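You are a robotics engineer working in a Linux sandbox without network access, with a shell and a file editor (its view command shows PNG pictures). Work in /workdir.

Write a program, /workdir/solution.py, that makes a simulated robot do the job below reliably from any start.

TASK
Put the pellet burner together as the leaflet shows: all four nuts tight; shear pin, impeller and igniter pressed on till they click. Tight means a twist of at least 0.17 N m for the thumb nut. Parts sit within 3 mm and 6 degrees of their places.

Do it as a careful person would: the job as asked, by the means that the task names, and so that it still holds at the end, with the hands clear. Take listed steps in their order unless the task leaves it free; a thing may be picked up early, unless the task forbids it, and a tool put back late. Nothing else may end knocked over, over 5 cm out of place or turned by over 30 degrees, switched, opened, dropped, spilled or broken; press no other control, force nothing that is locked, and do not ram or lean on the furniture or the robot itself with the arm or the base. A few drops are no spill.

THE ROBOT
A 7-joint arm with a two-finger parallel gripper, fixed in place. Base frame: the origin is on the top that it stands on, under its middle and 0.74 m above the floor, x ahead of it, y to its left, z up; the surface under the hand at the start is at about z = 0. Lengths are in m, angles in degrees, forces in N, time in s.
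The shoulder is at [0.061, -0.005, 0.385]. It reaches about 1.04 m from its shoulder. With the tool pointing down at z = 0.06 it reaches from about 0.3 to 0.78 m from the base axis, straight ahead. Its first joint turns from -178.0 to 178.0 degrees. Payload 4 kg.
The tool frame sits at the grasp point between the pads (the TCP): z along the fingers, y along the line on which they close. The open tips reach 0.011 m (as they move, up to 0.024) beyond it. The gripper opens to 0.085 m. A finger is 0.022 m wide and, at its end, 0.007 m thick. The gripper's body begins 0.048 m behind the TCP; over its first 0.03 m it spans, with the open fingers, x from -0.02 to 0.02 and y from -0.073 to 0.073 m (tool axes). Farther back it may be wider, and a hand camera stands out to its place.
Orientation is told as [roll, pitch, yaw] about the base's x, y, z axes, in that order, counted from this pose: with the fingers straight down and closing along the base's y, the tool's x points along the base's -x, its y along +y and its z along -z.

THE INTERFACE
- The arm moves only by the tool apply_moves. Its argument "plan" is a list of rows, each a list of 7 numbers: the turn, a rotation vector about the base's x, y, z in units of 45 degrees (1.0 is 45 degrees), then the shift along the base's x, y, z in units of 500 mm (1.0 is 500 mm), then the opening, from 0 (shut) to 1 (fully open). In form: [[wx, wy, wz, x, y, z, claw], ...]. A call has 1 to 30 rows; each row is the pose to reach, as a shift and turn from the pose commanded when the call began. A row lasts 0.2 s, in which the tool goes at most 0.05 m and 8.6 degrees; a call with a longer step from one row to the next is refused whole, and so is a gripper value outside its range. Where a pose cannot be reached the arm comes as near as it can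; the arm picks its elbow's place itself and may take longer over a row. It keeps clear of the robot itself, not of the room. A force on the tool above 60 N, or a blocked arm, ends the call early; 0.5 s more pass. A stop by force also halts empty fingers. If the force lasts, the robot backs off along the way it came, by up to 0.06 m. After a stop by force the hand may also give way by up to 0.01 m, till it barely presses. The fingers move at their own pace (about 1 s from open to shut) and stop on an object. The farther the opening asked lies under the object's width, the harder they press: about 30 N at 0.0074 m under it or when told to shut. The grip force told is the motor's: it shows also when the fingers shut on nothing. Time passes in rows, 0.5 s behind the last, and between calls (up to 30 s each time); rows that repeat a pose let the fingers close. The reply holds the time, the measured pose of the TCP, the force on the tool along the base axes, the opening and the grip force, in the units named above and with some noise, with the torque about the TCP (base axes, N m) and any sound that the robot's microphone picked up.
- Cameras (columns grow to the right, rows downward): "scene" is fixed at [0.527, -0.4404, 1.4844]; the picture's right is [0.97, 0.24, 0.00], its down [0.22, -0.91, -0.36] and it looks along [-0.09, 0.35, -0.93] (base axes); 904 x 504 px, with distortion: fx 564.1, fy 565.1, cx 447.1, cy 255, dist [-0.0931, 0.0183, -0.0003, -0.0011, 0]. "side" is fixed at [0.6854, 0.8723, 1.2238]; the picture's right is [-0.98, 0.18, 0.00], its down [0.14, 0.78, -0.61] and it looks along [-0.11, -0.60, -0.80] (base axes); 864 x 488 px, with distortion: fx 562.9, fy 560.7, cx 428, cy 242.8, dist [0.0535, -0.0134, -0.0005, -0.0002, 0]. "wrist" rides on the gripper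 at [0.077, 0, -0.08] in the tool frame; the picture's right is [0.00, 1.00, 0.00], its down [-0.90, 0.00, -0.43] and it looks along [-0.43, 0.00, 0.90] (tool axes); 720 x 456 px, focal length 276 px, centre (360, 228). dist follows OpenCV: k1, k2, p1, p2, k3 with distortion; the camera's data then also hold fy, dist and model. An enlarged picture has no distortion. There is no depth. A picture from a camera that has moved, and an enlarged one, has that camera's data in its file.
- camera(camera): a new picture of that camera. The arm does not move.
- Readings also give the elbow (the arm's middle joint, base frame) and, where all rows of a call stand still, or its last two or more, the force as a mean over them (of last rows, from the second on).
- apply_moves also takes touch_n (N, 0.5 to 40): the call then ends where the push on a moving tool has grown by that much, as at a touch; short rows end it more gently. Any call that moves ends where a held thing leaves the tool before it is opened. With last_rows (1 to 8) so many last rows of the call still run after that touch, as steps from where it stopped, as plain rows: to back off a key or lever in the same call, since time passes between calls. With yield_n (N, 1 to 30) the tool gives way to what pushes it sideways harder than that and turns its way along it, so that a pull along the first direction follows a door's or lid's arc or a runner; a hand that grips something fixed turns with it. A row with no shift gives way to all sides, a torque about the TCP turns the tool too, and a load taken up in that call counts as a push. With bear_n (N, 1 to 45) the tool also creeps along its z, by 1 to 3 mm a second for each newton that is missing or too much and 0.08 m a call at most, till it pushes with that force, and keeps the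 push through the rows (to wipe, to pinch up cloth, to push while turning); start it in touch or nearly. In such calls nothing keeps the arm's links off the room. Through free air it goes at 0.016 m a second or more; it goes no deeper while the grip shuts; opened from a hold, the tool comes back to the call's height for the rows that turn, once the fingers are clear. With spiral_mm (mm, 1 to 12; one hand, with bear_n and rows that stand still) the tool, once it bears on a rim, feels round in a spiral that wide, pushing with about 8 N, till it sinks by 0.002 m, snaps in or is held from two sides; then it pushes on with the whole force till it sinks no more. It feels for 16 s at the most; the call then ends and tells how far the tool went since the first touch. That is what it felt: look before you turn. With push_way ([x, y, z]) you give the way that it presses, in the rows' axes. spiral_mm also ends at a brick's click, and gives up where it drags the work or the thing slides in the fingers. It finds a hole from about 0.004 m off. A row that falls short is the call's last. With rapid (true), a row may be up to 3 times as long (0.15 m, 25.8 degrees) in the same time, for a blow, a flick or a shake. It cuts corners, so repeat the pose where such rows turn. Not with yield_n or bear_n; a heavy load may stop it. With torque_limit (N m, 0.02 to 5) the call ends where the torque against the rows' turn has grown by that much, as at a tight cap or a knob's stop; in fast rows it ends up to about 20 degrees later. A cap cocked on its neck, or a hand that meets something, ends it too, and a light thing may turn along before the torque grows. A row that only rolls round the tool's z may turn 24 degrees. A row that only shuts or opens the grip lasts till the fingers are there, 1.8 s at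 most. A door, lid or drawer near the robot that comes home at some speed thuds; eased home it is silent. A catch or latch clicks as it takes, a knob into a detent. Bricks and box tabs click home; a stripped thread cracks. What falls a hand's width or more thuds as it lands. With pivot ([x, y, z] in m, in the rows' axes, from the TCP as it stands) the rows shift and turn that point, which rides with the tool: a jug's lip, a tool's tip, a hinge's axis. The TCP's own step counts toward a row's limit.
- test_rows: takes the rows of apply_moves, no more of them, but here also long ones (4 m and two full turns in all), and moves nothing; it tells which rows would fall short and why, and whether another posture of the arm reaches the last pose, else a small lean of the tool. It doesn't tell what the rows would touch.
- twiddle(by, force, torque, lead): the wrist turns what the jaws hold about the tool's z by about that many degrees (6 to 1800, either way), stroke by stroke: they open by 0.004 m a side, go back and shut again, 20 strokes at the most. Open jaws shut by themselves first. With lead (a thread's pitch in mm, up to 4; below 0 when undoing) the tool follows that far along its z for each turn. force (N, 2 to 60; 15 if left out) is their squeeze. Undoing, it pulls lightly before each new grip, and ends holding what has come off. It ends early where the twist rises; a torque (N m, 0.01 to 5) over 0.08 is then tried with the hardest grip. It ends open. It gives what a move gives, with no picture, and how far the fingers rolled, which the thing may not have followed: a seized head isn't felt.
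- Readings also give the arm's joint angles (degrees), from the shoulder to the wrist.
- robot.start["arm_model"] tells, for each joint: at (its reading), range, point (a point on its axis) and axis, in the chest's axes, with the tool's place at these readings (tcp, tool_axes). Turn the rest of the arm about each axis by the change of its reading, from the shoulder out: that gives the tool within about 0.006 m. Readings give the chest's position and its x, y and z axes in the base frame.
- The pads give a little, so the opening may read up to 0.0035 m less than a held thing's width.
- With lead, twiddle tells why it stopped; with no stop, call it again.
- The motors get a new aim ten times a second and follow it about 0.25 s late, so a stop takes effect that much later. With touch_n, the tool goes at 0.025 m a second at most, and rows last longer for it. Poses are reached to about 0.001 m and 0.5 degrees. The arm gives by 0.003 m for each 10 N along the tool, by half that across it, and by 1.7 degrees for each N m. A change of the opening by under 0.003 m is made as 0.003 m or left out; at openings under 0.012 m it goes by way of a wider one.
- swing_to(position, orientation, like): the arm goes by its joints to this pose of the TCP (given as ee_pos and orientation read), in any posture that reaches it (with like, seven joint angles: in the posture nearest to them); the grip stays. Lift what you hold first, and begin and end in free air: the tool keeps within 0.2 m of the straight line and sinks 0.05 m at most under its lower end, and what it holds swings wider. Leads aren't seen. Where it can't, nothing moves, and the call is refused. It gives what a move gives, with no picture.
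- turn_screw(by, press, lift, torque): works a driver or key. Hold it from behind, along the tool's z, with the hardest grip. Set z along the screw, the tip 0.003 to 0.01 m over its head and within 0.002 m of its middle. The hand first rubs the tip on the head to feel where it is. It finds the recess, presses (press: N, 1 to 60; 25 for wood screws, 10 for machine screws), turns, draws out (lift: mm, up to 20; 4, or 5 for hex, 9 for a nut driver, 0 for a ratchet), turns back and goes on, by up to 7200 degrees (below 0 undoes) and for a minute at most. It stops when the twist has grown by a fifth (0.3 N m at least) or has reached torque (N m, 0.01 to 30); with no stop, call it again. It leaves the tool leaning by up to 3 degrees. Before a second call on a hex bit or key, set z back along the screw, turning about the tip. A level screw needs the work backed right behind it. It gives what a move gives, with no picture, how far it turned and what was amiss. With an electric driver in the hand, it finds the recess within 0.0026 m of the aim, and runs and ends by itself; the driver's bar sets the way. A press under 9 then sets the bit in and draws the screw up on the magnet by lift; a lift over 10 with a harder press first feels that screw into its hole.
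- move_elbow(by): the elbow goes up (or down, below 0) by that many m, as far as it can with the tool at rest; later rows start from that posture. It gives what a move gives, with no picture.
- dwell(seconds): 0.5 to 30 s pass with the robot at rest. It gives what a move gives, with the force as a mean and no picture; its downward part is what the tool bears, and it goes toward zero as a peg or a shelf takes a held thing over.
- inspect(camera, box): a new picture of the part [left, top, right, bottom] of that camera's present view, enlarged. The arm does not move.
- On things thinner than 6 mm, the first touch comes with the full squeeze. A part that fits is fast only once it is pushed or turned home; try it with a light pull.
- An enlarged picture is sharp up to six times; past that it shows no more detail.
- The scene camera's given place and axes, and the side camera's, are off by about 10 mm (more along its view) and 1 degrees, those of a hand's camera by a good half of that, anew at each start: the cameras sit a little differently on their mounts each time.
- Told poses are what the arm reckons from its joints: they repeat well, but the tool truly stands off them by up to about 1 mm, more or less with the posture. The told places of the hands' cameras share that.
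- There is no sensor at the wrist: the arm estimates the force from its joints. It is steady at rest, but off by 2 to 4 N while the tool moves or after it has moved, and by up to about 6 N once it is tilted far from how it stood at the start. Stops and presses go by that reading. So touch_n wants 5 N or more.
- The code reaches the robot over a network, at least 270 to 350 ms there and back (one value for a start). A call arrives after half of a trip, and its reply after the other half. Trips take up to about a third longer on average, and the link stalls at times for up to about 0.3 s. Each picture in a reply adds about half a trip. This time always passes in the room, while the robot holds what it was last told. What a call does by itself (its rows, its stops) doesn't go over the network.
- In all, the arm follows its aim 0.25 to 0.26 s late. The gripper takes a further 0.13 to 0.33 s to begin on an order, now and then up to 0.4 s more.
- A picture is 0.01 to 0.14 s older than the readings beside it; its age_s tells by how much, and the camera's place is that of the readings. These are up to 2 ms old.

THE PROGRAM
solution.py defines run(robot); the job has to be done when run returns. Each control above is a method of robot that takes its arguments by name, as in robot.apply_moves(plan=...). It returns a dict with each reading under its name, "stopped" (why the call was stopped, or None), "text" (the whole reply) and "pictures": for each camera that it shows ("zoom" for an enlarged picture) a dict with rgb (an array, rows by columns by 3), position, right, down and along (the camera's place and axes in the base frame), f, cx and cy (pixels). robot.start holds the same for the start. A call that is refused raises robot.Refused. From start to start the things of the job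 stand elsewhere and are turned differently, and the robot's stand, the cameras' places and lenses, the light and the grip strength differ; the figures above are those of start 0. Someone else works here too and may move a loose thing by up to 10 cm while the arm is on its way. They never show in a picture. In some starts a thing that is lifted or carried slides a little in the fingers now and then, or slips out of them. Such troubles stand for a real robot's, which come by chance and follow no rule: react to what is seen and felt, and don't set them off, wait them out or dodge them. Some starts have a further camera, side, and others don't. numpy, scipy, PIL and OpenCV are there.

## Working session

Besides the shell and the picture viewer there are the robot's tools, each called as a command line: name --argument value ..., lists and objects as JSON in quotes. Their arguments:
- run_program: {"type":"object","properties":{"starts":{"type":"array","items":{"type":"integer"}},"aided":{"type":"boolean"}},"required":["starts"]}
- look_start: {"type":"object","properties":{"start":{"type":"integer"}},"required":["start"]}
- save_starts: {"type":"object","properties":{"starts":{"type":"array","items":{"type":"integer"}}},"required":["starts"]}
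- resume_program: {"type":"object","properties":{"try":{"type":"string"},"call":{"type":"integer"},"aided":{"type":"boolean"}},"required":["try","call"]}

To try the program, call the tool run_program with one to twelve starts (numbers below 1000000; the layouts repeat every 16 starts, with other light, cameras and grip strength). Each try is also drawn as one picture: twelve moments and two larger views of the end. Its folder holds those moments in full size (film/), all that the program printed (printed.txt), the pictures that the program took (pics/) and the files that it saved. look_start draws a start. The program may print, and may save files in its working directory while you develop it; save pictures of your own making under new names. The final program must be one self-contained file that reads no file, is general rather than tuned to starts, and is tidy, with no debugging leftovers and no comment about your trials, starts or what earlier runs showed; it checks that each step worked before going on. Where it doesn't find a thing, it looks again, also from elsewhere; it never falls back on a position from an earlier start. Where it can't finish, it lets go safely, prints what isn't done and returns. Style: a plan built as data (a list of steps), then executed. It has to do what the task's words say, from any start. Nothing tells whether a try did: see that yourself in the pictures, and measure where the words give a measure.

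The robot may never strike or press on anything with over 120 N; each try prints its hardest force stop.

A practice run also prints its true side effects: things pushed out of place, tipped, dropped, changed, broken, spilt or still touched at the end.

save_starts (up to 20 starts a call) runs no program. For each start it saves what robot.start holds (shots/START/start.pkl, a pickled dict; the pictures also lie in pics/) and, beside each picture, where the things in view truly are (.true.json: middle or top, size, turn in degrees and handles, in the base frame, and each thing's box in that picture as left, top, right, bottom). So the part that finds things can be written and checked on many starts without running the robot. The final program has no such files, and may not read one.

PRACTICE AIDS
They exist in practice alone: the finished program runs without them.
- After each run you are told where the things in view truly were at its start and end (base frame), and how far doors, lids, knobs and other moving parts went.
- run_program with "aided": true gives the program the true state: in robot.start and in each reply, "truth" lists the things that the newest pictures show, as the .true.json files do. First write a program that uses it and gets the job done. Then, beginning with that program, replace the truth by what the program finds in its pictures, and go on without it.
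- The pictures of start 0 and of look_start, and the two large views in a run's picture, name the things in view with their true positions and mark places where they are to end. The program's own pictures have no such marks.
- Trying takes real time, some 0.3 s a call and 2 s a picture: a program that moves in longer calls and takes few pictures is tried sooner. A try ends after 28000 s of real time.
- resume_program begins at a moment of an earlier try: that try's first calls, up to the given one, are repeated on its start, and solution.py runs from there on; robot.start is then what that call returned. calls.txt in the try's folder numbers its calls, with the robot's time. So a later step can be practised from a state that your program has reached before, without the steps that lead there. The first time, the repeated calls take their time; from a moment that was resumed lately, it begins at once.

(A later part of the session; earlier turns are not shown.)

```bash
cd /workdir; cat src/c_parts.py; sed -n 1,122p src/b_shapes.py
```

```text
# ---------------------------------------------------------------- the burner's parts (mm, origin under the middle)

DECK = 60.0      # height of the chassis' top, which is the origin of the chassis
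AXIS = -17.5     # the auger's line on the chassis
FAN_AT, POT_AT, IGNITER_AT = (-20.0, 60.8), (112.3, AXIS), (158.7, 27.7)
FAN_STUDS = [(FAN_AT[0] + d, FAN_AT[1] + d) for d in (-24.6, 24.6)]
POT_STUDS = [(POT_AT[0], AXIS + d) for d in (62.4, -62.4)]
LYING = pose(rotation=turn([0, 90, 0]))


def stud(r, height, x, y, foot=0.0):
    neck = height - 0.6 * r
    return [cylinder(r, foot, neck, x, y, show='s', n=12), cylinder(r, neck, height, x, y, show='t', n=12, top=0.65 * r)]


def corner_holes(z):
    return [line(circle(3.5, x, y, 12), z) for x in (-24.6, 24.6) for y in (-24.6, 24.6)]


def chassis_model():
    pieces = [box(-180.3, 180.3, -97.9, 97.9, -DECK, 0, show='t'), line(circle(20.3, *FAN_AT, 20), 0),
              line(circle(32.7, *POT_AT, 20), 0), line(circle(5.8, *IGNITER_AT, 20), 0),
              box(-52.1, 76.2, AXIS - 16.6, AXIS + 16.6, 0, 4.7, show='t'),
              box(-72.2, -55.3, AXIS - 17.1, AXIS + 17.1, 0, 7, show='t')]
    for side, fan, pot in zip((-1, 1), FAN_STUDS, POT_STUDS):
        def span(a, b):
            return sorted((AXIS + side * a, AXIS + side * b))
        pieces += stud(4, 16.1, -145.6, AXIS + side * 36.1) + stud(2.5, 46, *fan) + stud(2.5, 17.2, *pot)
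        pieces += [box(-52.1, 76.2, *span(16.6, 20.6), 0, 17.4, show='s'),
                   loft(rect(-52.1, 76.2, *span(16.6, 20.6)), 17.4, rect(-52.1, 76.2, *span(16.6, 18.7)), 21.2,
                        show='t'),
                   box(-54.9, -51.4, *span(21, 26.5), 0, 8, show=''), box(75.4, 78.9, *span(21, 26.5), 0, 8, show='')]
        pieces += [box(x - 12, x + 12, *sorted((side * 97.9, side * 121)), -DECK, 7 - DECK, show='') for x in (-130, 130)]
    return Model(pieces)


def fan_model():
    return Model([box(-30, 30, -30, 30, 0, 25, 'dark'), line(circle(26.9, n=32), 25),
                  cylinder(9.8, 24, 25.2, colour='blue', show='t')] + corner_holes(25))


def guard_model():
    rings = [line(circle(r), 6.8) for r in (21.4, 18.8, 14.4, 11.7)]
    return Model([box(-30, 30, -30, 30, 0, 6.8, 'blue', 'fs'), line(square(30), 8)] + rings + corner_holes(8))


def pot_model():
    return Model([cylinder(27.9, 0, 5, show='f', n=32, top=31.1), cylinder(31.1, 5, 59.3, 0, 0, 'dark', 'st', 32),
                  line(circle(28, n=32), 59.3), box(-12, 12, -74.2, 74.2, 45, 48, 'dark', 'ft')]
                 + [line(circle(3.6, 0, y, 12), 48) for y in (-62.3, 62.3)])


def nut_model():
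    return Model([cylinder(6.6, 0, 11.8, colour='yellow', show='fs'), cylinder(12.6, 11.8, 23, colour='yellow', n=12),
                  line(circle(2.8, n=12), 23)])


def bearing_model():
    return Model([box(-5.9, 5.9, -15, 15, 0, 12, 'white'), box(-5.9, 5.9, -15, -6.9, 12, 27.6, 'white', 'st'),
                  box(-5.9, 5.9, 6.9, 15, 12, 27.6, 'white', 'st')])


def motor_model():
    coupling = [box(21.4, 56, -10, 10, 5.8, 12.5, 'grey', 'fs'), line(circle(3.3, 43.1, 0, 12), 12.5)]
    for side in (-1, 1):
        wall, lip = (rect(21.4, 56, *sorted((side * inner, side * 10))) for inner in (6.7, 8.1))
        coupling += [loft(wall, 12.5, wall, 21.9, show='s'), loft(wall, 21.9, lip, 24.7, show='st')]
    return Model([box(-21.8, 21.8, -46.1, 46.1, 0, 3.9, 'grey', 't'), box(-21.4, 21.4, -24.3, 24.3, 3.9, 38.4, 'grey', 'so'),
                  box(-19.75, 19.75, -8, 21.8, 38.4, 58.3, 'grey', 'st'), box(-13.5, 13.5, -23.4, -8, 40, 55.7, 'orange', 'o'),
                  cylinder(8, 58.3, 62.5, 0, 6, 'yellow'), *stud(2.5, 74.6, 0, 6, 62.5), *coupling,
                  line(circle(5, 0, -36.2, 12), 3.9), line(circle(5, 0, 36.2, 12), 3.9)])


def auger_model():
    """Its origin is the middle of the pin hole; it lies along x."""
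    pieces = [box(-11.8, 15.9, -6, 6, -5.9, 5.9, 'grey'), cylinder(5.9, 15.9, 174.4, 0, 0, 'grey', 'st').moved(LYING),
              line(circle(3.3, n=12), 5.9), line(circle(3.3, n=12), -5.9, -1)]
    turns = np.linspace(0, 5, 101)
    out = np.c_[0 * turns, np.cos(2 * np.pi * turns), np.sin(2 * np.pi * turns)]
    for start in (51.9, 54.0):
        rim = (13.9 * out + np.outer(start + 24 * turns, [1, 0, 0])) * MM
        pieces.append(Piece(np.hstack([rim[:-1], rim[1:], out[:-1], out[1:], np.zeros((100, 1))])))
    return Model(pieces)


def impeller_model():
    blade = box(7, 26.3, -7.15, 7.15, -0.9, 0.9, 'white').moved(pose([0, 0, 4.3 * MM], turn([30, 0, 0])))
    return Model(rounded([(8.1, 0), *fillet(8.1, 22, 2.3)], 'white') + [blade.moved(pose(yaw=60 * k)) for k in range(6)])


def pin_model():
    shaft = rounded([(1.5, 0), (2.4, 1.4), (2.4, 18)], show='fso')
    return Model(shaft + rounded([(9, 18), *fillet(9, 31.1, 2.2)], 'red', 'fso'))


def igniter_model():
    rod = rounded([(3, 0), (4.6, 1.8), (4.6, 48.2)], show='fso')
    return Model(rod + rounded([(8.55, 48.2), (8.55, 72.4), (5.1, 76.4)], 'white', 'fso') + [line(circle(5.1), 76.4)])


def cover_model():
    return Model([box(-62.1, 62.1, -24.4, 24.4, 36.4, 39.3, 'red', 't'), box(-62.1, 62.1, -24.4, -21.5, 0, 39.2, 'red', 'fs'),
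                  box(-62.1, 62.1, 21.5, 24.4, 0, 39.2, 'red', 'fs'), box(-50.1, -18.3, -15.9, 15.9, 39.3, 46.8, show='st'),
                  line(square(13.2, -34.2), 46.8)])


def spreader_model():
    return Model([cylinder(26.2, 0, 8.5, show='fs'), cylinder(31.2, 8.5, 11.6), cylinder(27.4, 31.8, 42.1, colour='steel', n=32),
                  cylinder(27, 42.1, 46, colour='steel', show='', top=8), cylinder(20, 11.6, 31.8, show='')])


def funnel_model():
    return Model([loft(square(10.8), 0, square(12.2), 9, show='f'), loft(square(14.2), 9, square(26), 32, show=''),
                  box(-26.1, 26.1, -26.1, 26.1, 32, 46.1, 'grey', 'ft'), line(square(24), 46.1)])


def block_model():
    return Model([box(-39.9, 39.9, -20.1, 20.1, 0, 56, 'wood')])


def rest_model():
    """The low wooden rest of the auger."""
    return Model([box(-85.5, 85.5, -22.5, 22.5, 0, 6, 'wood', 't'), box(-78.5, -56.5, -22.5, 22.5, 6, 14, 'wood', 't')])


def mug_model():
    return Model([cylinder(38.5, 0, 94, colour='yellow'), line(circle(35), 94)])


def leaflet_model():
    sheet = box(-210, 210, 0, 299, -2, 0, show='t').moved(pose([0, 0, 6 * MM], turn([60, 0, 0])))
    return Model([sheet, box(-210, 210, 0, 190, 0, 6, show=''), box(-210, 210, 140, 190, 6, 235, show='')])


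def base_model():
    """The robot's own foot, plate, column and mast."""
    return Model([cylinder(122, 0, 69), box(-127, 122, -131, 217, 69, 103), cylinder(55, 103, 430, 60, 0, n=12),
                  cylinder(52, 103, 120, -55, 168, n=12), cylinder(38, 120, 900, -55, 168, n=12)])


def room_model():
    """The table that the chassis is screwed to, and the wall behind it."""
    return Model([box(-650, 650, -425, 450, -DECK - 300, -DECK), box(-1200, 1200, 450, 900, -DECK, 1500)])


def at_mm(x, y, z):
    return pose(np.array([x, y, z]) * MM)


IN_STAND = {'igniter': at_mm(-20, 0, 8), 'pin': at_mm(20, 0, 38)}
CHASSIS, LEAFLET, BASE, ROOM = chassis_model(), leaflet_model(), base_model(), room_model()
MAST, MUG_HANDLE = Model([cylinder(58, 120, 1100, -55, 168, n=12)]), Model([cylinder(72, 15, 85, n=12)])


def hand_boxes(opening):
    """Boxes (x0, x1, y0, y1, z0, z1; mm in the tool frame) round the hand and wrist at this opening (m)."""
    half, tip = opening / MM / 2, tip_reach(opening) / MM
    knuckle = 57 + 0.39 * half
    finger = [(-11, 11, half, half + 7.5, tip - 20, tip), (-11, 11, half, half + 13, tip - 38, tip - 20),
              (-14, 14, half + 3, half + 24, tip - 48, tip - 38), (-20, 20, half + 2, half + 31, tip - 62, tip - 48),
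              (-20, 20, 0, knuckle, -95, min(tip - 62, -48))]
    mirrored = [(x0, x1, -y1, -y0, z0, z1) for x0, x1, y0, y1, z0, z1 in finger]
    body = [(-40, 40, -42, 42, -142, -68), (-47, 47, -47, 47, -355, -142), (30, 108, -24, 24, -122, -68),
            (-64, -30, -28, 28, -135, -68), (30, 88, -52, 52, -180, -135)]
    return np.array(finger + mirrored + body)


def tip_reach(opening):
    """How far the finger tips stand beyond the tool point at this opening."""
    return (np.sqrt(57.15 ** 2 - (opening / MM / 2 - 4.9) ** 2) - 32.4) * MM


@functools.cache
def finger_model(opening):
    return Model([box(*b, show='') for b in hand_boxes(opening)[[0, 1, 2, 3, 5, 6, 7, 8]]])


# ---------------------------------------------------------------- edge models

@dataclass
class Piece:
    """A convex solid (or, without planes, a line drawn on one).  An edge row holds both ends, the normals of
    both faces, and whether it shows only as an outline."""
    edges: np.ndarray
    planes: np.ndarray = None
    corners: np.ndarray = None
    colour: str = None

    def moved(self, T):
        R, t, e = T[:3, :3], T[:3, 3], self.edges
        edges = np.hstack([apply(T, e[:, 0:3]), apply(T, e[:, 3:6]), e[:, 6:9] @ R.T, e[:, 9:12] @ R.T, e[:, 12:]])
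        if self.planes is None:
            return Piece(edges)
        normals = self.planes[:, :3] @ R.T
        return Piece(edges, np.c_[normals, self.planes[:, 3] + normals @ t], apply(T, self.corners), self.colour)


def circle(r, x=0.0, y=0.0, n=24):
    a = np.arange(n) * 2 * np.pi / n
    return np.c_[x + r * np.cos(a), y + r * np.sin(a)]


def rect(x0, x1, y0, y1):
    return np.array([[x0, y0], [x1, y0], [x1, y1], [x0, y1]], float)


def square(half, x=0.0):
    return rect(x - half, x + half, -half, half)


def loft(foot, z0, top, z1, colour=None, show='fst'):
    """The solid between two outlines; show names the edges to use: foot, sides, top, or the top as an outline only."""
    n = len(foot)
    low, high = np.c_[foot, np.full(n, z0)] * MM, np.c_[top, np.full(n, z1)] * MM
    side = unit(np.cross(np.roll(low, -1, 0) - low, high - low))
    up, flag = np.tile(UP, (n, 1)), np.zeros((n, 1))
    rows = {'f': np.hstack([low, np.roll(low, -1, 0), side, -up, flag]),
            't': np.hstack([high, np.roll(high, -1, 0), side, up, flag]),
            'o': np.hstack([high, np.roll(high, -1, 0), side, up, flag + 1]),
            's': np.hstack([low, high, side, np.roll(side, 1, 0), flag + (n > 4)])}
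    planes = np.vstack([np.c_[side, (side * low).sum(1)], [0, 0, 1, z1 * MM], [0, 0, -1, -z0 * MM]])
    return Piece(np.vstack([rows[k] for k in show] or [np.zeros((0, 13))]), planes, np.vstack([low, high]), colour)


def box(x0, x1, y0, y1, z0, z1, colour=None, show='fst'):
    return loft(rect(x0, x1, y0, y1), z0, rect(x0, x1, y0, y1), z1, colour, show)


def cylinder(r, z0, z1, x=0.0, y=0.0, colour=None, show='fst', n=24, top=None):
    return loft(circle(r, x, y, n), z0, circle(top or r, x, y, n), z1, colour, show)


def rounded(profile, colour=None, show='so'):
    """Cones stacked through (r, z) points, whose joints show as an outline only; show holds for the lowest."""
    cones = [cylinder(r, z0, z1, colour=colour, show='so' if k else show, top=top)
             for k, ((r, z0), (top, z1)) in enumerate(zip(profile, profile[1:]))]
    for cone, above in zip(cones, cones[1:]):
        cone.edges[-24:, 9:12] = above.edges[-24:, 6:9]
    return cones


def fillet(r, z, size):
    """The profile of a rounded upper edge."""
    return [(r - size + size * np.cos(angle), z - size + size * np.sin(angle)) for angle in np.linspace(0, np.pi / 2, 4)]


def line(outline, z, facing=1.0):
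    """A closed outline on a level face, such as the rim of a hole."""
    p = np.c_[outline, np.full(len(outline), z)] * MM
    up = np.tile(UP * facing, (len(p), 1))
    return Piece(np.hstack([p, np.roll(p, -1, 0), up, up, np.zeros((len(p), 1))]))


def dotted(starts, ends, gap):
    """Points at most gap apart along line segments."""
    counts = np.ceil(np.linalg.norm(ends - starts, axis=1) / gap).astype(int) + 1
    return np.vstack([np.linspace(a, b, n) for a, b, n in zip(starts, ends, counts)])


class Model:
    def __init__(self, pieces):
        self.pieces = pieces
        self.edges = np.vstack([p.edges for p in pieces])
        self.solids = [p for p in pieces if p.planes is not None]
        self.corners = np.vstack([p.corners for p in self.solids])
        self.low, self.high = self.corners.min(0), self.corners.max(0)
        self.middle = (self.low + self.high) / 2
        self.radius = np.linalg.norm(self.corners - self.middle, axis=1).max()
        self.planes = np.vstack([p.planes for p in self.solids])
        self.first = np.cumsum([0] + [len(p.planes) for p in self.solids[:-1]])

    def wire(self):
        """Points along all edges."""
        lines = [self.edges[:, :6]]
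        for low, high in (np.split(solid.corners, 2) for solid in self.solids):
            lines += [np.hstack(pair) for pair in ((low, high), (low, np.roll(low, 1, 0)), (high, np.roll(high, 1, 0)))]
        lines = np.vstack(lines)
        return np.unique(dotted(lines[:, :3], lines[:, 3:], max(3 * MM, self.radius / 70)).round(4), axis=0)

    def entry(self, eye, points, grow=0.0):
        """For each ray from eye and each solid: the share of the way to its point at which it enters, or inf."""
        normals = self.planes[:, :3]
        rate = (points - eye) @ normals.T
        rate[np.abs(rate) < 1e-12] = 1e-12
        share = (self.planes[:, 3] + grow - normals @ eye) / rate
        enter = np.maximum.reduceat(np.where(rate < 0, share, -np.inf), self.first, axis=1)
        leave = np.minimum.reduceat(np.where(rate > 0, share, np.inf), self.first, axis=1)
        return np.where((enter < leave) & (leave > 0), enter, np.inf)

    def hides(self, eye, points, grow=-0.25 * MM):
        return self.entry(eye, points, grow).min(1) < 1

    def distance(self, points):
        """Roughly how far points lie outside the model; below 0 inside."""
        over = points @ self.planes[:, :3].T - self.planes[:, 3]
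        return np.maximum.reduceat(over, self.first, axis=1).min(1)
```

```bash
cd /workdir; grep -h -B3 -A3 "snap" runs/014_start*/log.txt | grep -v "FIT\|snap_" | grep -A3 -B3 "heard" | cut -c1-220 | head -70; grep -h -o "STOP.*" runs/01[2-6]*/log.txt | sed 's/[0-9]\+/N/g' | sort | uniq -c | sort -rn | head -20
```

```text
[161 300s]    . apply_moves 1  p [531.8 126.3 177.4] F [-3.  2.  2.] Mz 0.18 w 26.2 g 0 q [15 39  0 96  0 45  0]  
[162 301s]    . apply_moves 1  p [531.4 126.2 177. ] F [-3.  2.  2.] Mz 0.18 w 0.0 g 24 q [15 39  0 96  0 45  0]  mean force: [-2.64, 2.03, 2.36]
[163 305s]    . apply_moves 13 {'touch_n': 18} p [531.6 126.5 168.9] F [-0.  1.  4.] Mz 0.05 w 0.0 g 20 q [15 40  0 96  0 44  0] STOP stopped in row 13: touch
[164 308s]    . apply_moves 10 {'touch_n': 28} p [531.3 126.7 167.7] F [-8. -0. 28.] Mz 0.08 w 0.0 g 20 q [15 40  0 96  0 43  0]  heard: snap
[165 309s]    . apply_moves 1  p [531.7 125.3 171.3] F [0. 1. 2.] Mz -0.10 w 0.0 g 24 q [14 40  0 96  0 44  0]  
[166 310s]    . apply_moves 1  p [531.6 125.4 171.1] F [0. 1. 2.] Mz -0.11 w 34.9 g 0 q [14 40  0 96  0 44  0]  mean force: [0.29, 0.98, 1.79]
[167 310s] check sits impeller 1.21 (-145.9 -11.4 62.6 | [-0.1 -0. ] 160.9) d[ 0.1   0.26 -0.  ] r[-0.02 -0.05  0.  ] vs-truth [-0.51  0.34  0.04] yaw -0 tilt 0 
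--
[200 387s]    . apply_moves 1  p [496.2 100.  130.3] F [ 1. -0.  2.] Mz 0.21 w 27.2 g 0 q [ 11  41  -2 106   3  34  27]  
[201 389s]    . apply_moves 1  p [496.4  99.8 130.7] F [ 2. -0.  2.] Mz 0.18 w 0.0 g 22 q [ 11  41  -2 106   3  34  27]  mean force: [1.66, -0.41, 2.11]
[202 392s]    . apply_moves 13 {'touch_n': 18} p [497.4  99.6 125.4] F [1. 2. 5.] Mz 0.07 w 0.0 g 20 q [ 11  42  -2 106   3  33  27] STOP stopped in row 12: touch
[203 396s]    . apply_moves 12 {'touch_n': 28} p [497.4  99.3 119.8] F [-7. -4. 29.] Mz 0.21 w 0.0 g 20 q [ 11  42  -2 106   3  32  27]  heard: snap
[204 396s]    . apply_moves 1  p [495.6 101.4 124.6] F [-1.  0.  1.] Mz -0.01 w 0.0 g 22 q [ 11  42  -3 106   3  32  27]  
[205 398s]    . apply_moves 1  p [495.7 101.6 125. ] F [-1.  0.  0.] Mz -0.01 w 34.9 g 0 q [ 11  42  -3 106   3  32  27]  mean force: [-0.97, 0.35, 0.59]
[207 400s]    . apply_moves 2  p [496.1 101.6 190.9] F [ 0. -1.  0.] Mz -0.01 w 34.9 g 0 q [ 10  34  -4 104   3  42  28]  
--
[257 500s]    . apply_moves 1  p [ 350.  -117.7  126.5] F [ 2. -2. -0.] Mz -0.24 w 27.5 g 0 q [-23  36   0 124  -2  28   0]  
[258 501s]    . apply_moves 2  p [ 343.3 -114.2  122.2] F [ 0. -1. -0.] Mz -0.05 w 27.5 g 0 q [-22  33   0 133   0  14   1]  
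[259 502s]    . apply_moves 1  p [ 343.3 -114.1  122.5] F [ 1. -1. -0.] Mz -0.01 w 0.0 g 24 q [-22  33   0 133   0  14   1]  mean force: [1.42, -1.26, -0.4]
[260 506s]    . apply_moves 13 {'touch_n': 18} p [ 344.1 -114.3  112.3] F [1. 1. 2.] Mz 0.10 w 0.0 g 25 q [-22  35   0 133   0  12   1] STOP heard: snap | stopped in row 13: touch
[261 507s]    . apply_moves 1  p [ 342.8 -113.9  129.2] F [ 1. -0.  2.] Mz -0.21 w 0.0 g 24 q [-22  32   0 133   0  15   1]  
[262 509s]    . apply_moves 1  p [ 343.1 -113.7  129.3] F [2. 0. 2.] Mz -0.20 w 34.9 g 0 q [-22  32   0 133   0  15   0]  mean force: [1.52, -0.06, 1.48]
[263 509s] check sits igniter 1.35 (158.7 27.9 -49.1 | [ 0.8 -0.6] 59.9) d[ 0.16 -0.19 -1.14] r[-0.36 -0.89 -0.  ] vs-truth [ 0.15  0.6  -0.47] yaw 0 tilt 0 
--
[197 330s]    . apply_moves 1  p [292.7 -35.8 195.5] F [1. 2. 0.] Mz -0.05 w 26.4 g 0 q [ -7  17   2 137   0  31   0]  
[198 330s]    . apply_moves 1  p [277.7 -34.1 177.7] F [0. 1. 1.] Mz 0.01 w 26.4 g 0 q [ -8  20   2 140  -1  26   1]  
[199 332s]    . apply_moves 1  p [278.5 -34.7 178.1] F [1. 1. 1.] Mz 0.05 w 0.0 g 26 q [ -8  20   1 140  -1  27   1]  mean force: [0.87, 1.37, 1.14]
[200 335s]    . apply_moves 13 {'touch_n': 18} p [278.6 -34.4 168.8] F [1. 2. 1.] Mz 0.09 w 0.0 g 25 q [ -8  22   1 140  -1  24   1] STOP heard: snap | stopped in row 12: touch
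[201 336s]    . apply_moves 1  p [278.8 -34.2 185.4] F [-0.  2.  1.] Mz 0.04 w 0.0 g 26 q [ -8  19   1 139  -1  29   1]  
[202 338s]    . apply_moves 1  p [278.1 -34.  185.4] F [-1.  2.  1.] Mz 0.05 w 34.8 g 0 q [ -8  18   1 139  -1  29   1]  mean force: [-0.55, 1.78, 0.83]
[203 338s] check sits impeller 1.15 (-145.7 -10.8 62.3 | [-0.1 -0. ] 120.4) d[ 0.6   0.53 -0.01] r[-0.05 -0.06 -0.  ] vs-truth [-0.15  0.52 -0.32] yaw 0 tilt 0 
--
[182 326s]    . apply_moves 1  p [287.1  66.4 194.3] F [ 1. -1. -0.] Mz -0.02 w 26.4 g 0 q [ 16  16   0 140   0  26   5]  
[183 327s]    . apply_moves 1  p [276.9  63.9 178.3] F [ 0. -1. -1.] Mz 0.14 w 26.4 g 0 q [ 18  20   1 139   0  27   1]  
[184 329s]    . apply_moves 1  p [277.1  64.  178.2] F [ 0. -1. -0.] Mz 0.14 w 0.0 g 27 q [ 18  20   1 139   0  27   1]  mean force: [0.02, -1.04, -0.52]
[185 332s]    . apply_moves 13 {'touch_n': 18} p [277.6  64.  169.4] F [ 0. -1. -0.] Mz 0.10 w 0.0 g 27 q [ 18  22   1 139   0  25   1] STOP heard: snap | stopped in row 12: touch
[186 333s]    . apply_moves 1  p [276.6  64.1 186.1] F [ 1.  1. -2.] Mz -0.01 w 0.0 g 27 q [ 17  19   1 138  -1  29   1]  
[187 335s]    . apply_moves 1  p [276.8  64.1 185.8] F [ 1.  1. -1.] Mz 0.00 w 34.8 g 0 q [ 17  19   1 138  -1  29   1]  mean force: [0.78, 0.66, -1.42]
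[188 335s] check sits impeller 1.15 (-146.0 -12.1 62.3 | [ 0.1 -0.1] 70.3) d[ 0.   -0.23 -0.12] r[ 0.04 -0.15  0.  ] vs-truth [-0.1  -0.29 -0.03] yaw 0 tilt 0 
--
[193 364s]    . apply_moves 1  p [234.2  15.8 179.7] F [ 1. -1.  1.] Mz 0.09 w 26.4 g 0 q [  5  25   0 136   0  39   0]  
[194 366s]    . apply_moves 1  p [234.   15.8 179.9] F [ 1. -1.  0.] Mz 0.10 w 0.0 g 27 q [  5  25   0 136   0  39   0]  mean force: [0.74, -0.88, 0.41]
[195 369s]    . apply_moves 13 {'touch_n': 18} p [234.2  15.8 171.8] F [0. 1. 3.] Mz 0.11 w 0.0 g 24 q [  5  26   0 136   0  37   0] STOP stopped in row 11: touch
[196 372s]    . apply_moves 10 {'touch_n': 28} p [234.3  15.9 170.3] F [1. 1. 3.] Mz -0.05 w 0.0 g 24 q [  5  27   0 136   0  38   0] STOP heard: snap | stopped in row 9: touch
[197 373s]    . apply_moves 1  p [233.8  14.4 186.6] F [ 1. -0. -0.] Mz -0.32 w 0.0 g 27 q [  5  24   0 136   0  41   0]  
[198 375s]    . apply_moves 1  p [233.5  14.3 186.7] F [ 1. -0. -1.] Mz -0.30 w 34.8 g 0 q [  5  24   0 136   0  41   0]  mean force: [0.87, -0.21, -0.77]
[199 375s] check sits impeller 1.19 (-146.2 -11.3 62.4 | [ 0. -0.] 19.8) d[ 0.1   0.19 -0.35] r[-0.04 -0.08 -0.  ] vs-truth [ 0.49 -0.74  0.1 ] yaw -0 tilt 0 
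    219 STOP stopped in row N: touch
     43 STOP stops so far: N, the hardest at N N | stopped in row N: touch
     31 STOP stops so far: N, the hardest at N N | stopped in row N: the force on the tool passed its limit at N N (the readings are from after the stop); the commanded pose is now the measured one
     20 STOP stopped in row N: the torque grew by the amount asked; the commanded pose is now the measured one
     11 STOP heard: snap | stopped in row N: touch
      5 STOP stopped in row N: the held thing left the tool; the commanded pose is now the measured one
      5 STOP mean force: [-N.N, N.N, N.N] | fingers rolled: N.N | strokes: N | stopped: the twist at the wrist rose to the torque asked for
      4 STOP heard: thud | stopped: the held thing left the tool; the commanded pose is now the measured one
      3 STOP mean force: [-N.N, N.N, -N.N] | fingers rolled: N.N | strokes: N | stopped: the twist at the wrist rose to the torque asked for
      3 STOP mean force: [-N.N, -N.N, -N.N] | fingers rolled: N.N | strokes: N | stopped: the twist at the wrist rose to the torque asked for
      2 STOP mean force: [N.N, N.N, -N.N] | fingers rolled: N.N | strokes: N | stopped: the twist at the wrist rose to the torque asked for
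      1 STOP mean force: [N.N, N.N, N.N] | the tool went since the first touch: [N.N, N.N, -N.N] | stops so far: N, the hardest at N N | stopped in row N: it sank and bears again, or is held from two sides; the commanded pose is now the measured one
      1 STOP mean force: [N.N, N.N, N.N] | the tool went since the first touch: [-N.N, N.N, -N.N] | stopped in row N: it sank and bears again, or is held from two sides; the commanded pose is now the measured one
      1 STOP mean force: [N.N, N.N, N.N] | stopped in row N: the held thing left the tool; the commanded pose is now the measured one
      1 STOP mean force: [N.N, -N.N, N.N] | fingers rolled: N.N | strokes: N | stopped: the twist at the wrist rose to the torque asked for
      1 STOP mean force: [N.N, -N.N, -N.N] | fingers rolled: N.N | strokes: N | stopped: the twist at the wrist rose to the torque asked for
      1 STOP mean force: [-N.N, N.N, N.N] | the tool went since the first touch: [-N.N, N.N, -N.N] | stopped in row N: it sank and bears again, or is held from two sides; the commanded pose is now the measured one
      1 STOP heard: thud | stopped in row N: the held thing left the tool; the commanded pose is now the measured one
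      1 STOP fingers rolled: N.N | strokes: N | stopped: the arm has no room for the strokes
```

```bash
cd /workdir; cat src/d_vision.py src/d_w_search.py
```

```text
# ---------------------------------------------------------------- pictures and fitting

WRIST_CAMERA = pose([0.077, 0, -0.07935], np.array([[0, -0.90275, -0.43016], [1, 0, 0], [0, -0.43016, 0.90275]]))
WRIST_F, WRIST_SIZE = 276.1, np.array([720.0, 456.0])


class Camera:
    """The wrist camera, whose true place is its told place moved by mount."""

    def __init__(self, told, mount, opening, f=WRIST_F, centre=WRIST_SIZE / 2, size=WRIST_SIZE):
        self.told, self.tool = told, told @ inverse(WRIST_CAMERA)
        self.f, self.centre, self.size = f, centre, size
        self.fingers = (finger_model(round(opening, 3)), self.tool)
        self.set_mount(mount)

    def set_mount(self, mount):
        self.camera = self.told @ mount
        self.eye = self.camera[:3, 3]

    def local(self, points):
        return (points - self.eye) @ self.camera[:3, :3]

    def project(self, points):
        q = self.local(points)
        return q[..., :2] / np.maximum(q[..., 2:], 1e-3) * self.f + self.centre

    def pixel(self, point):
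        """The size of a pixel at this point."""
        return max(self.local(point)[2], 0.02) / self.f

    def inside(self, uv, margin=2):
        return np.all((uv > margin) & (uv < self.size - margin), axis=-1)

    def on_level(self, uv, z):
        rays = np.c_[(uv - self.centre) / self.f, np.ones(len(uv))] @ self.camera[:3, :3].T
        return self.eye + rays * ((z - self.eye[2]) / np.minimum(rays[:, 2:], -1e-3))

    def sees(self, points, others=()):
        """Which points lie in the picture and behind neither the fingers nor the other (model, pose) pairs."""
        seen = self.inside(self.project(points))
        for (model, T), grow in [(self.fingers, 1 * MM)] + [(other, -0.25 * MM) for other in others]:
            back = inverse(T)
            eye, local = apply(back, self.eye), apply(back, points)
            ways = unit(local - eye)
            near = seen & (np.linalg.norm(np.cross(ways, model.middle - eye), axis=1) < model.radius + 2 * MM)
            if near.any():
                seen[near] = ~model.hides(eye, local[near], grow)
        return seen


class View(Camera):
    """A wrist picture."""

    def __init__(self, picture, mount, opening):
        axes = np.stack([picture['right'], picture['down'], picture['along']], 1)
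        self.rgb = np.asarray(picture['rgb'])
        super().__init__(pose(picture['position'], Rotation.from_matrix(axes).as_matrix()), mount, opening, picture['f'],
                         np.array([picture['cx'], picture['cy']]), np.array(self.rgb.shape[1::-1]))
        self.fields = {}

    def log(self):
        return cv2.GaussianBlur(np.log(self.rgb.astype(np.float32) + 20), (0, 0), 0.7)

    def slope(self, axis):
        return cv2.Sobel(self.log, cv2.CV_32F, 1 - axis, axis, scale=0.125)

    def grain(self):
        return float(np.median(np.linalg.norm(self.slope(0)[::3, ::3], axis=2))) + 0.002

    def directions(self):
        """At each pixel: the edge's direction as a doubled-angle vector, and how clear the edge is."""
        gx, gy = self.slope(0), self.slope(1)
        xx, yy, xy = (gx * gx).sum(2), (gy * gy).sum(2), (gx * gy).sum(2)
        return np.dstack([xx - yy, 2 * xy, xx + yy]) / (xx + yy + (3 * self.grain) ** 2)[..., None]

    def covered(self, things, margin=2):
        """A mask of the pixels that the (model, pose) pairs cover."""
        mask = np.zeros(self.rgb.shape[:2], np.uint8)
        for model, T in things:
            for solid in model.solids:
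                corners = apply(T, solid.corners)
                if self.local(corners)[:, 2].max() > 0.02:
                    uv = np.clip(self.project(corners), -20000, 20000)
                    cv2.fillConvexPoly(mask, cv2.convexHull(np.int32(uv)), 1)
        return cv2.dilate(mask, np.ones((2 * margin + 1,) * 2, np.uint8)) > 0

    def field(self, blur):
        """The edges' directions, blurred over that many pixels and without those of the fingers."""
        blur = round(1.2 ** round(np.log(max(blur, 0.6)) / np.log(1.2)), 2)
        if blur not in self.fields:
            blurred = cv2.GaussianBlur(self.directions, (0, 0), blur)
            self.fields[blur] = blurred[..., :2] / (0.6 * blurred[..., 2:] + 0.4) * ~self.covered([self.fingers])[..., None]
        return self.fields[blur]


def sample(image, u, v):
    return cv2.remap(image, np.float32(u - 0.5), np.float32(v - 0.5), cv2.INTER_LINEAR)


def outline(model, T, view, gap, others=None):
    """Points (in the model's frame) every gap along the edges that the view shows, and the edges' normals in the
    picture.  With others None, only the model itself may hide them."""
    eye, e = apply(inverse(T), view.eye), model.edges
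    first, second = (((eye - e[:, :3]) * e[:, k:k + 3]).sum(1) > 0 for k in (6, 9))
    e = e[np.where(e[:, 12] > 0, first != second, first | second)]
    along = e[:, 3:6] - e[:, :3]
    length = np.linalg.norm(np.cross(along, unit(eye - e[:, :3])), axis=1) + 1e-9
    ends = np.cumsum(length)
    marks = np.arange(gap / 2, ends[-1], gap)
    index = np.searchsorted(ends, marks)
    points = e[index, 3:6] - along[index] * ((ends[index] - marks) / length[index])[:, None]
    keep = ~model.hides(eye, points)
    if others is not None:
        keep &= view.sees(apply(T, points), others)
    points, along = points[keep], unit(along[index][keep])
    way = unit(view.project(apply(T, points + 1e-4 * along)) - view.project(apply(T, points)))
    return points, np.c_[-way[:, 1], way[:, 0]]


def doubled(normals):
    return np.c_[normals[:, 0] ** 2 - normals[:, 1] ** 2, 2 * normals[:, 0] * normals[:, 1]]


def scan(model, T, shifts, view, blur, gap, others=None):
    """How well the model's edges match the picture at pose T moved by each of the shifts (1 is perfect)."""
    points, normals = outline(model, T, view, gap, others)
    if len(points) < 5:
        return np.zeros(len(shifts))
    q = np.float32(view.local(apply(T, points)))
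    directions = view.field(blur / view.pixel(apply(T, model.middle)))
    wanted, scores = np.float32(doubled(normals) - doubled(normals).mean(0)).ravel(), []
    for part in np.array_split(np.float32(shifts @ view.camera[:3, :3]), len(shifts) // 2000 + 1):
        scale = view.f / np.maximum(q[:, 2] + part[:, 2:], 1e-3)
        u, v = ((q[:, k] + part[:, k:k + 1]) * scale + view.centre[k] for k in (0, 1))
        scores.append(sample(directions, u, v).reshape(len(part), -1) @ wanted / len(points))
    return np.concatenate(scores)


def grid(*spans, step):
    """All points within plus or minus the spans."""
    axes = [np.arange(-int(span / step), int(span / step) + 1) * step for span in spans]
    return np.stack(np.meshgrid(*axes, indexing='ij'), -1).reshape(-1, len(spans))


def find_edges(view, uv, normals, reach):
    """Offset along each normal to the likeliest edge within reach pixels, and how clear that edge is."""
    steps = np.arange(-np.ceil(reach) - 1, np.ceil(reach) + 1.1, 0.5)
    across = np.c_[normals[:, 1], -normals[:, 0]]
    spots = uv[:, None] + normals[:, None] * steps[:, None]
    profile = sum(sample(view.log, *np.moveaxis(spots + k * across[:, None], 2, 0)) for k in (-1.5, 0, 1.5)) / 3
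    slope = np.linalg.norm(profile[:, 2:] - profile[:, :-2], axis=2)
    before, here, after, steps = slope[:, :-2], slope[:, 1:-1], slope[:, 2:], steps[2:-2]
    merit = np.where((here >= before) & (here > after), np.sqrt(here) * np.exp(-1.4 * (steps / reach) ** 2), 0)
    best = (np.arange(len(uv)), merit.argmax(1))
    bend = np.minimum(before[best] - 2 * here[best] + after[best], -1e-9)
    clear = np.clip((here[best] - 1.5 * view.grain) / (8 * view.grain), 0, 1) * (merit[best] > 0)
    return steps[best[1]] + np.clip(0.25 * (before[best] - after[best]) / bend, -0.5, 0.5), clear


def edge_misses(model, T, view, reach, others):
    """Edge points, the normals of their planes of sight, how far beside them the picture's edges lie, weights."""
    pixel = view.pixel(apply(T, model.middle))
    gap = max(3 * pixel, model.radius / 60)
    points, normals = outline(model, T, view, gap, others)
    if len(points) == 0:
        return np.zeros((0, 3)), np.zeros((0, 3)), np.zeros(0), np.zeros(0)
    points = apply(T, points)
    uv, depth = view.project(points), view.local(points)[:, 2]
    offset, clear = find_edges(view, uv, normals, max(reach / pixel, 1.8))
    lateral = np.c_[normals, -((uv - view.centre) / view.f * normals).sum(1)] @ view.camera[:3, :3].T
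    noise = 0.15 * MM + 0.2 * depth / view.f
    return points, lateral, offset * depth / view.f, clear * gap / (5 * MM) / noise ** 2


def robust_solve(J, miss, weight, scale, stiffness, strain):
    """Least squares that disregards misses well beyond scale, with a spring on each unknown."""
    step = np.zeros(J.shape[1])
    for soft in (4, 2, 1, 1, 1):
        w = weight / (1 + ((miss - J @ step) / (soft * scale)) ** 2) ** 2
        step = np.linalg.solve(J.T @ (J * w[:, None]) + np.diag(stiffness), J.T @ (w * miss) - stiffness * strain)
    return step


def spread(x, y, z, roll, pitch, yaw):
    """How far a fit may stray from its first guess: mm along and degrees about three axes."""
    return np.r_[np.array([x, y, z]) * MM, np.radians([roll, pitch, yaw])]


def refine(model, T, views, stray, reaches, others=(), axes=np.eye(3), guess=None, pivot=None):
    """Moves pose T until the model's edges lie on those of the views; stray tells how far from guess, in axes."""
    guess = T if guess is None else guess
    pivot = model.middle if pivot is None else pivot
    for reach in reaches:
        found = [edge_misses(model, T, view, reach * MM, others) for view in views]
        points, lateral, miss, weight = (np.concatenate(column) for column in zip(*found))
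        centre = apply(T, pivot)
        J = np.hstack([lateral @ axes, np.cross(points - centre, lateral) @ axes])
        strain = np.r_[(centre - apply(guess, pivot)) @ axes, np.radians(turn_of(T @ inverse(guess))) @ axes]
        scale = max(0.4 * reach * MM, 0.7 * min(view.pixel(centre) for view in views))
        step = robust_solve(J, miss, weight, scale, 1 / stray ** 2, strain)
        T = shifted(turned(T, np.degrees(axes @ step[3:]), centre), axes @ step[:3])
    return T


def match(model, T, views, others=()):
    """The share of the model's visible edges that the views bear out, and the share of them that is visible."""
    hits, seen, whole = 0.0, 0, 0
    for view in views:
        pixel = view.pixel(apply(T, model.middle))
        gap = max(2 * pixel, model.radius / 60)
        points, normals = outline(model, T, view, gap)
        shown = view.sees(apply(T, points), others)
        whole += len(points)
        if shown.any():
            uv, normals = view.project(apply(T, points[shown])), normals[shown]
            slack = max(0.35 * MM / pixel, 0.9)
            offset, clear = find_edges(view, uv, normals, 2.5 * slack)
            uv = uv + normals * offset[:, None]
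            facing = (unit(sample(view.field(0.8), uv[:, :1], uv[:, 1:])[:, 0]) * doubled(normals)).sum(1)
            hits += (np.minimum(2 * clear, 1) * (facing > 0.75) * np.exp(-0.5 * (offset / slack) ** 2)).sum()
            seen += shown.sum()
    return hits / max(seen, 1), seen / max(whole, 1)


def fit_chassis(view, guess, reach):
    """The chassis' pose in one view whose camera may be off, within about reach of the guess."""
    shifts = grid(reach, reach, reach, step=reach / 7)
    best = shifts[scan(CHASSIS, guess, shifts, view, reach / 10, 8 * MM, ()).argmax()]
    return refine(CHASSIS, shifted(guess, best), [view], spread(10, 10, 10, 1.5, 1.5, 2), (6, 5, 4, 3, 2, 1.5, 1, 1))


def find_chassis(view):
    """The likeliest pose of the chassis in a view from high above, and how well it matches."""
    below = view.on_level(view.centre[None], DECK * MM)[0]
    shifts = grid(0.6, 0.6, 0, step=0.01)
    shifts = shifts[view.inside(view.project(below + shifts), 20)]
    trials = []
    for yaw in range(0, 360, 3):
        scores = scan(CHASSIS, pose(below, yaw=yaw), shifts, view, 5 * MM, 22 * MM)
        trials.append((scores.max(), pose(below + shifts[scores.argmax()], yaw=yaw)))
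    trials.sort(key=lambda trial: -trial[0])
    places = [T @ pose(yaw=half) for _, T in trials[:12] for half in (0, 180)]
    fits = [refine(CHASSIS, T, [view], spread(20, 20, 15, 0.7, 0.7, 5), (14, 10, 7, 5, 3, 3)) for T in places]
    return max(((T, np.prod(np.power(match(CHASSIS, T, [view]), [1, 0.3]))) for T in fits), key=lambda fit: fit[1])


def calibrate(views, fits):
    """The level chassis' pose and the camera's offset from its told place that explain the chassis' fits best."""
    marks = grid(0.16, 0.08, 0, step=0.04)
    shown = [view.inside(view.project(apply(T, marks))) for view, T in zip(views, fits)]
    seen = [view.local(apply(T, marks[keep])) for view, T, keep in zip(views, fits, shown)]

    def unpack(x):
        return pose([x[0], x[1], DECK * MM], yaw=x[2]), pose(x[3:6], turn(x[6:9]))

    def misses(x):
        chassis, mount = unpack(x)
        rows = [x[3:6] / 0.02, x[6:9] / 2]
        for view, keep, q in zip(views, shown, seen):
            p = apply(inverse(view.told @ mount) @ chassis, marks[keep])
            rows.append(((p[:, :2] / p[:, 2:] - q[:, :2] / q[:, 2:]) / 0.004).ravel())
        return np.concatenate(rows)

    return unpack(least_squares(misses, np.r_[fits[0][:2, 3], yaw_of(fits[0]), np.zeros(6)], x_scale='jac',
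                                loss='soft_l1', f_scale=0.5).x)
# ---------------------------------------------------------------- finding things on the table

HUES = {'table': (0, 0), 'grey': (-0.145, 0.13), 'yellow': (0, -0.46), 'red': (0.8, 0.06), 'blue': (-0.57, 0.53),
        'wood': (0.12, -0.16)}


def colour_masks(view, table):
    """A mask for each colour name; table holds points that show the bare table for the most part."""
    smooth = cv2.GaussianBlur(np.log(view.rgb.astype(np.float32) + 12), (0, 0), 1.5)
    uv = view.project(table)
    smooth -= np.median(sample(smooth, uv[:, :1], uv[:, 1:])[:, 0], 0)
    light, hue = smooth[..., 1], smooth[..., ::2] - smooth[..., 1:2]
    nearest = np.argmin([np.linalg.norm(hue - np.float32(value), axis=2) for value in HUES.values()], 0)
    masks = {name: nearest == k for k, name in enumerate(HUES)}
    masks['grey'] |= masks['table'] & (np.abs(light) > 0.9)
    masks['dark'], masks['white'] = masks['grey'] & (light < -0.3), masks['grey'] & (light > 0.1)
    masks['steel'] = masks['grey'] & (light > -0.8)
    masks['orange'] = masks['red'] | masks['yellow'] | masks['wood']
    return masks


def mask_at(mask, uv):
    column, row = np.clip(uv, 0, np.array(mask.shape[::-1]) - 1).astype(int).T
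    return mask[row, column]


def colour_match(model, T, view, masks, others):
    """The share of the model's coloured faces that has the right colour in the view."""
    eye = apply(inverse(T), view.eye)
    points = model.low + (model.high - model.low) * np.random.default_rng(0).random((400, 3))
    entry = model.entry(eye, points)
    shown = np.isfinite(entry.min(1)) & view.sees(apply(T, points), others)
    colours = np.array([solid.colour or '' for solid in model.solids])[entry.argmin(1)][shown]
    uv = view.project(apply(T, points[shown]))
    right = sum(mask_at(masks[colour], uv[colours == colour]).sum() for colour in set(colours) - {''})
    return right / max((colours != '').sum(), 1)


def search(kind, model, rest, view, masks, spots, others):
    """Likely poses, with their scores, of a part that lies like rest with its middle over one of the spots."""
    middle = apply(rest, model.middle)
    grown = cv2.morphologyEx(np.uint8(masks[kind.colour]), cv2.MORPH_OPEN, np.ones((3, 3), np.uint8))
    grown = cv2.dilate(grown, np.ones((7 + 6 * (tilt_of(rest) > 1),) * 2, np.uint8)) > 0
    spots = spots[mask_at(grown, view.project(spots + middle[2] * UP))]
    cells = np.unique(np.floor(spots / [0.08, 0.08, 0.05]), axis=0, return_inverse=True)[1]
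    yaws = np.arange(0, max(kind.period, 1) if abs(rest[2, 2]) > 0.99 else 360, min(15, 0.42 / model.radius))
    trials = []
    for cell in set(cells):
        here = spots[cells == cell]
        centre, best = here.mean(0), []
        for yaw in yaws:
            T = pose(centre, yaw=yaw) @ shifted(rest, -middle * [1, 1, 0])
            scores = scan(model, T, here - centre, view, 1.6 * MM, model.radius / 10)
            best.append((scores.max(), shifted(T, here[scores.argmax()] - centre)))
        trials += sorted(best, key=lambda trial: -trial[0])[:3]
    found = []
    for _, T in sorted(trials, key=lambda trial: -trial[0])[:6 + 3 * kind.count]:
        T = refine(model, T, [view], spread(5, 5, 1, 0.5, 0.5, 8), (4, 3, 2, 2), others)
        hit, seen = match(model, T, [view], others)
        found.append((hit / kind.usual * min(1, seen / 0.75) * colour_match(model, T, view, masks, others) ** 0.5, T))
    return found


def find_leaflet(chassis, views):
    """It stands behind the fan's side of the chassis and faces it."""
    shifts = grid(0.25, 0.07, 0, step=0.005) @ chassis[:3, :3].T
    sheet, trials = apply(chassis @ at_mm(0, 240, -DECK), LEAFLET.wire), []
    views = sorted(views, key=lambda view: -view.sees(sheet, [(BASE, np.eye(4))]).sum())[:2]
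    for yaw in range(-12, 13, 2):
        T = chassis @ at_mm(0, 240, -DECK) @ pose(yaw=yaw)
        scores = sum(scan(LEAFLET, T, shifts, view, 3 * MM, 8 * MM) for view in views)
        trials.append((scores.max(), shifted(T, shifts[scores.argmax()])))
    T = max(trials, key=lambda trial: trial[0])[1]
    return refine(LEAFLET, T, views, spread(10, 10, 0.1, 0.01, 0.01, 3), (8, 6, 4, 3))
```

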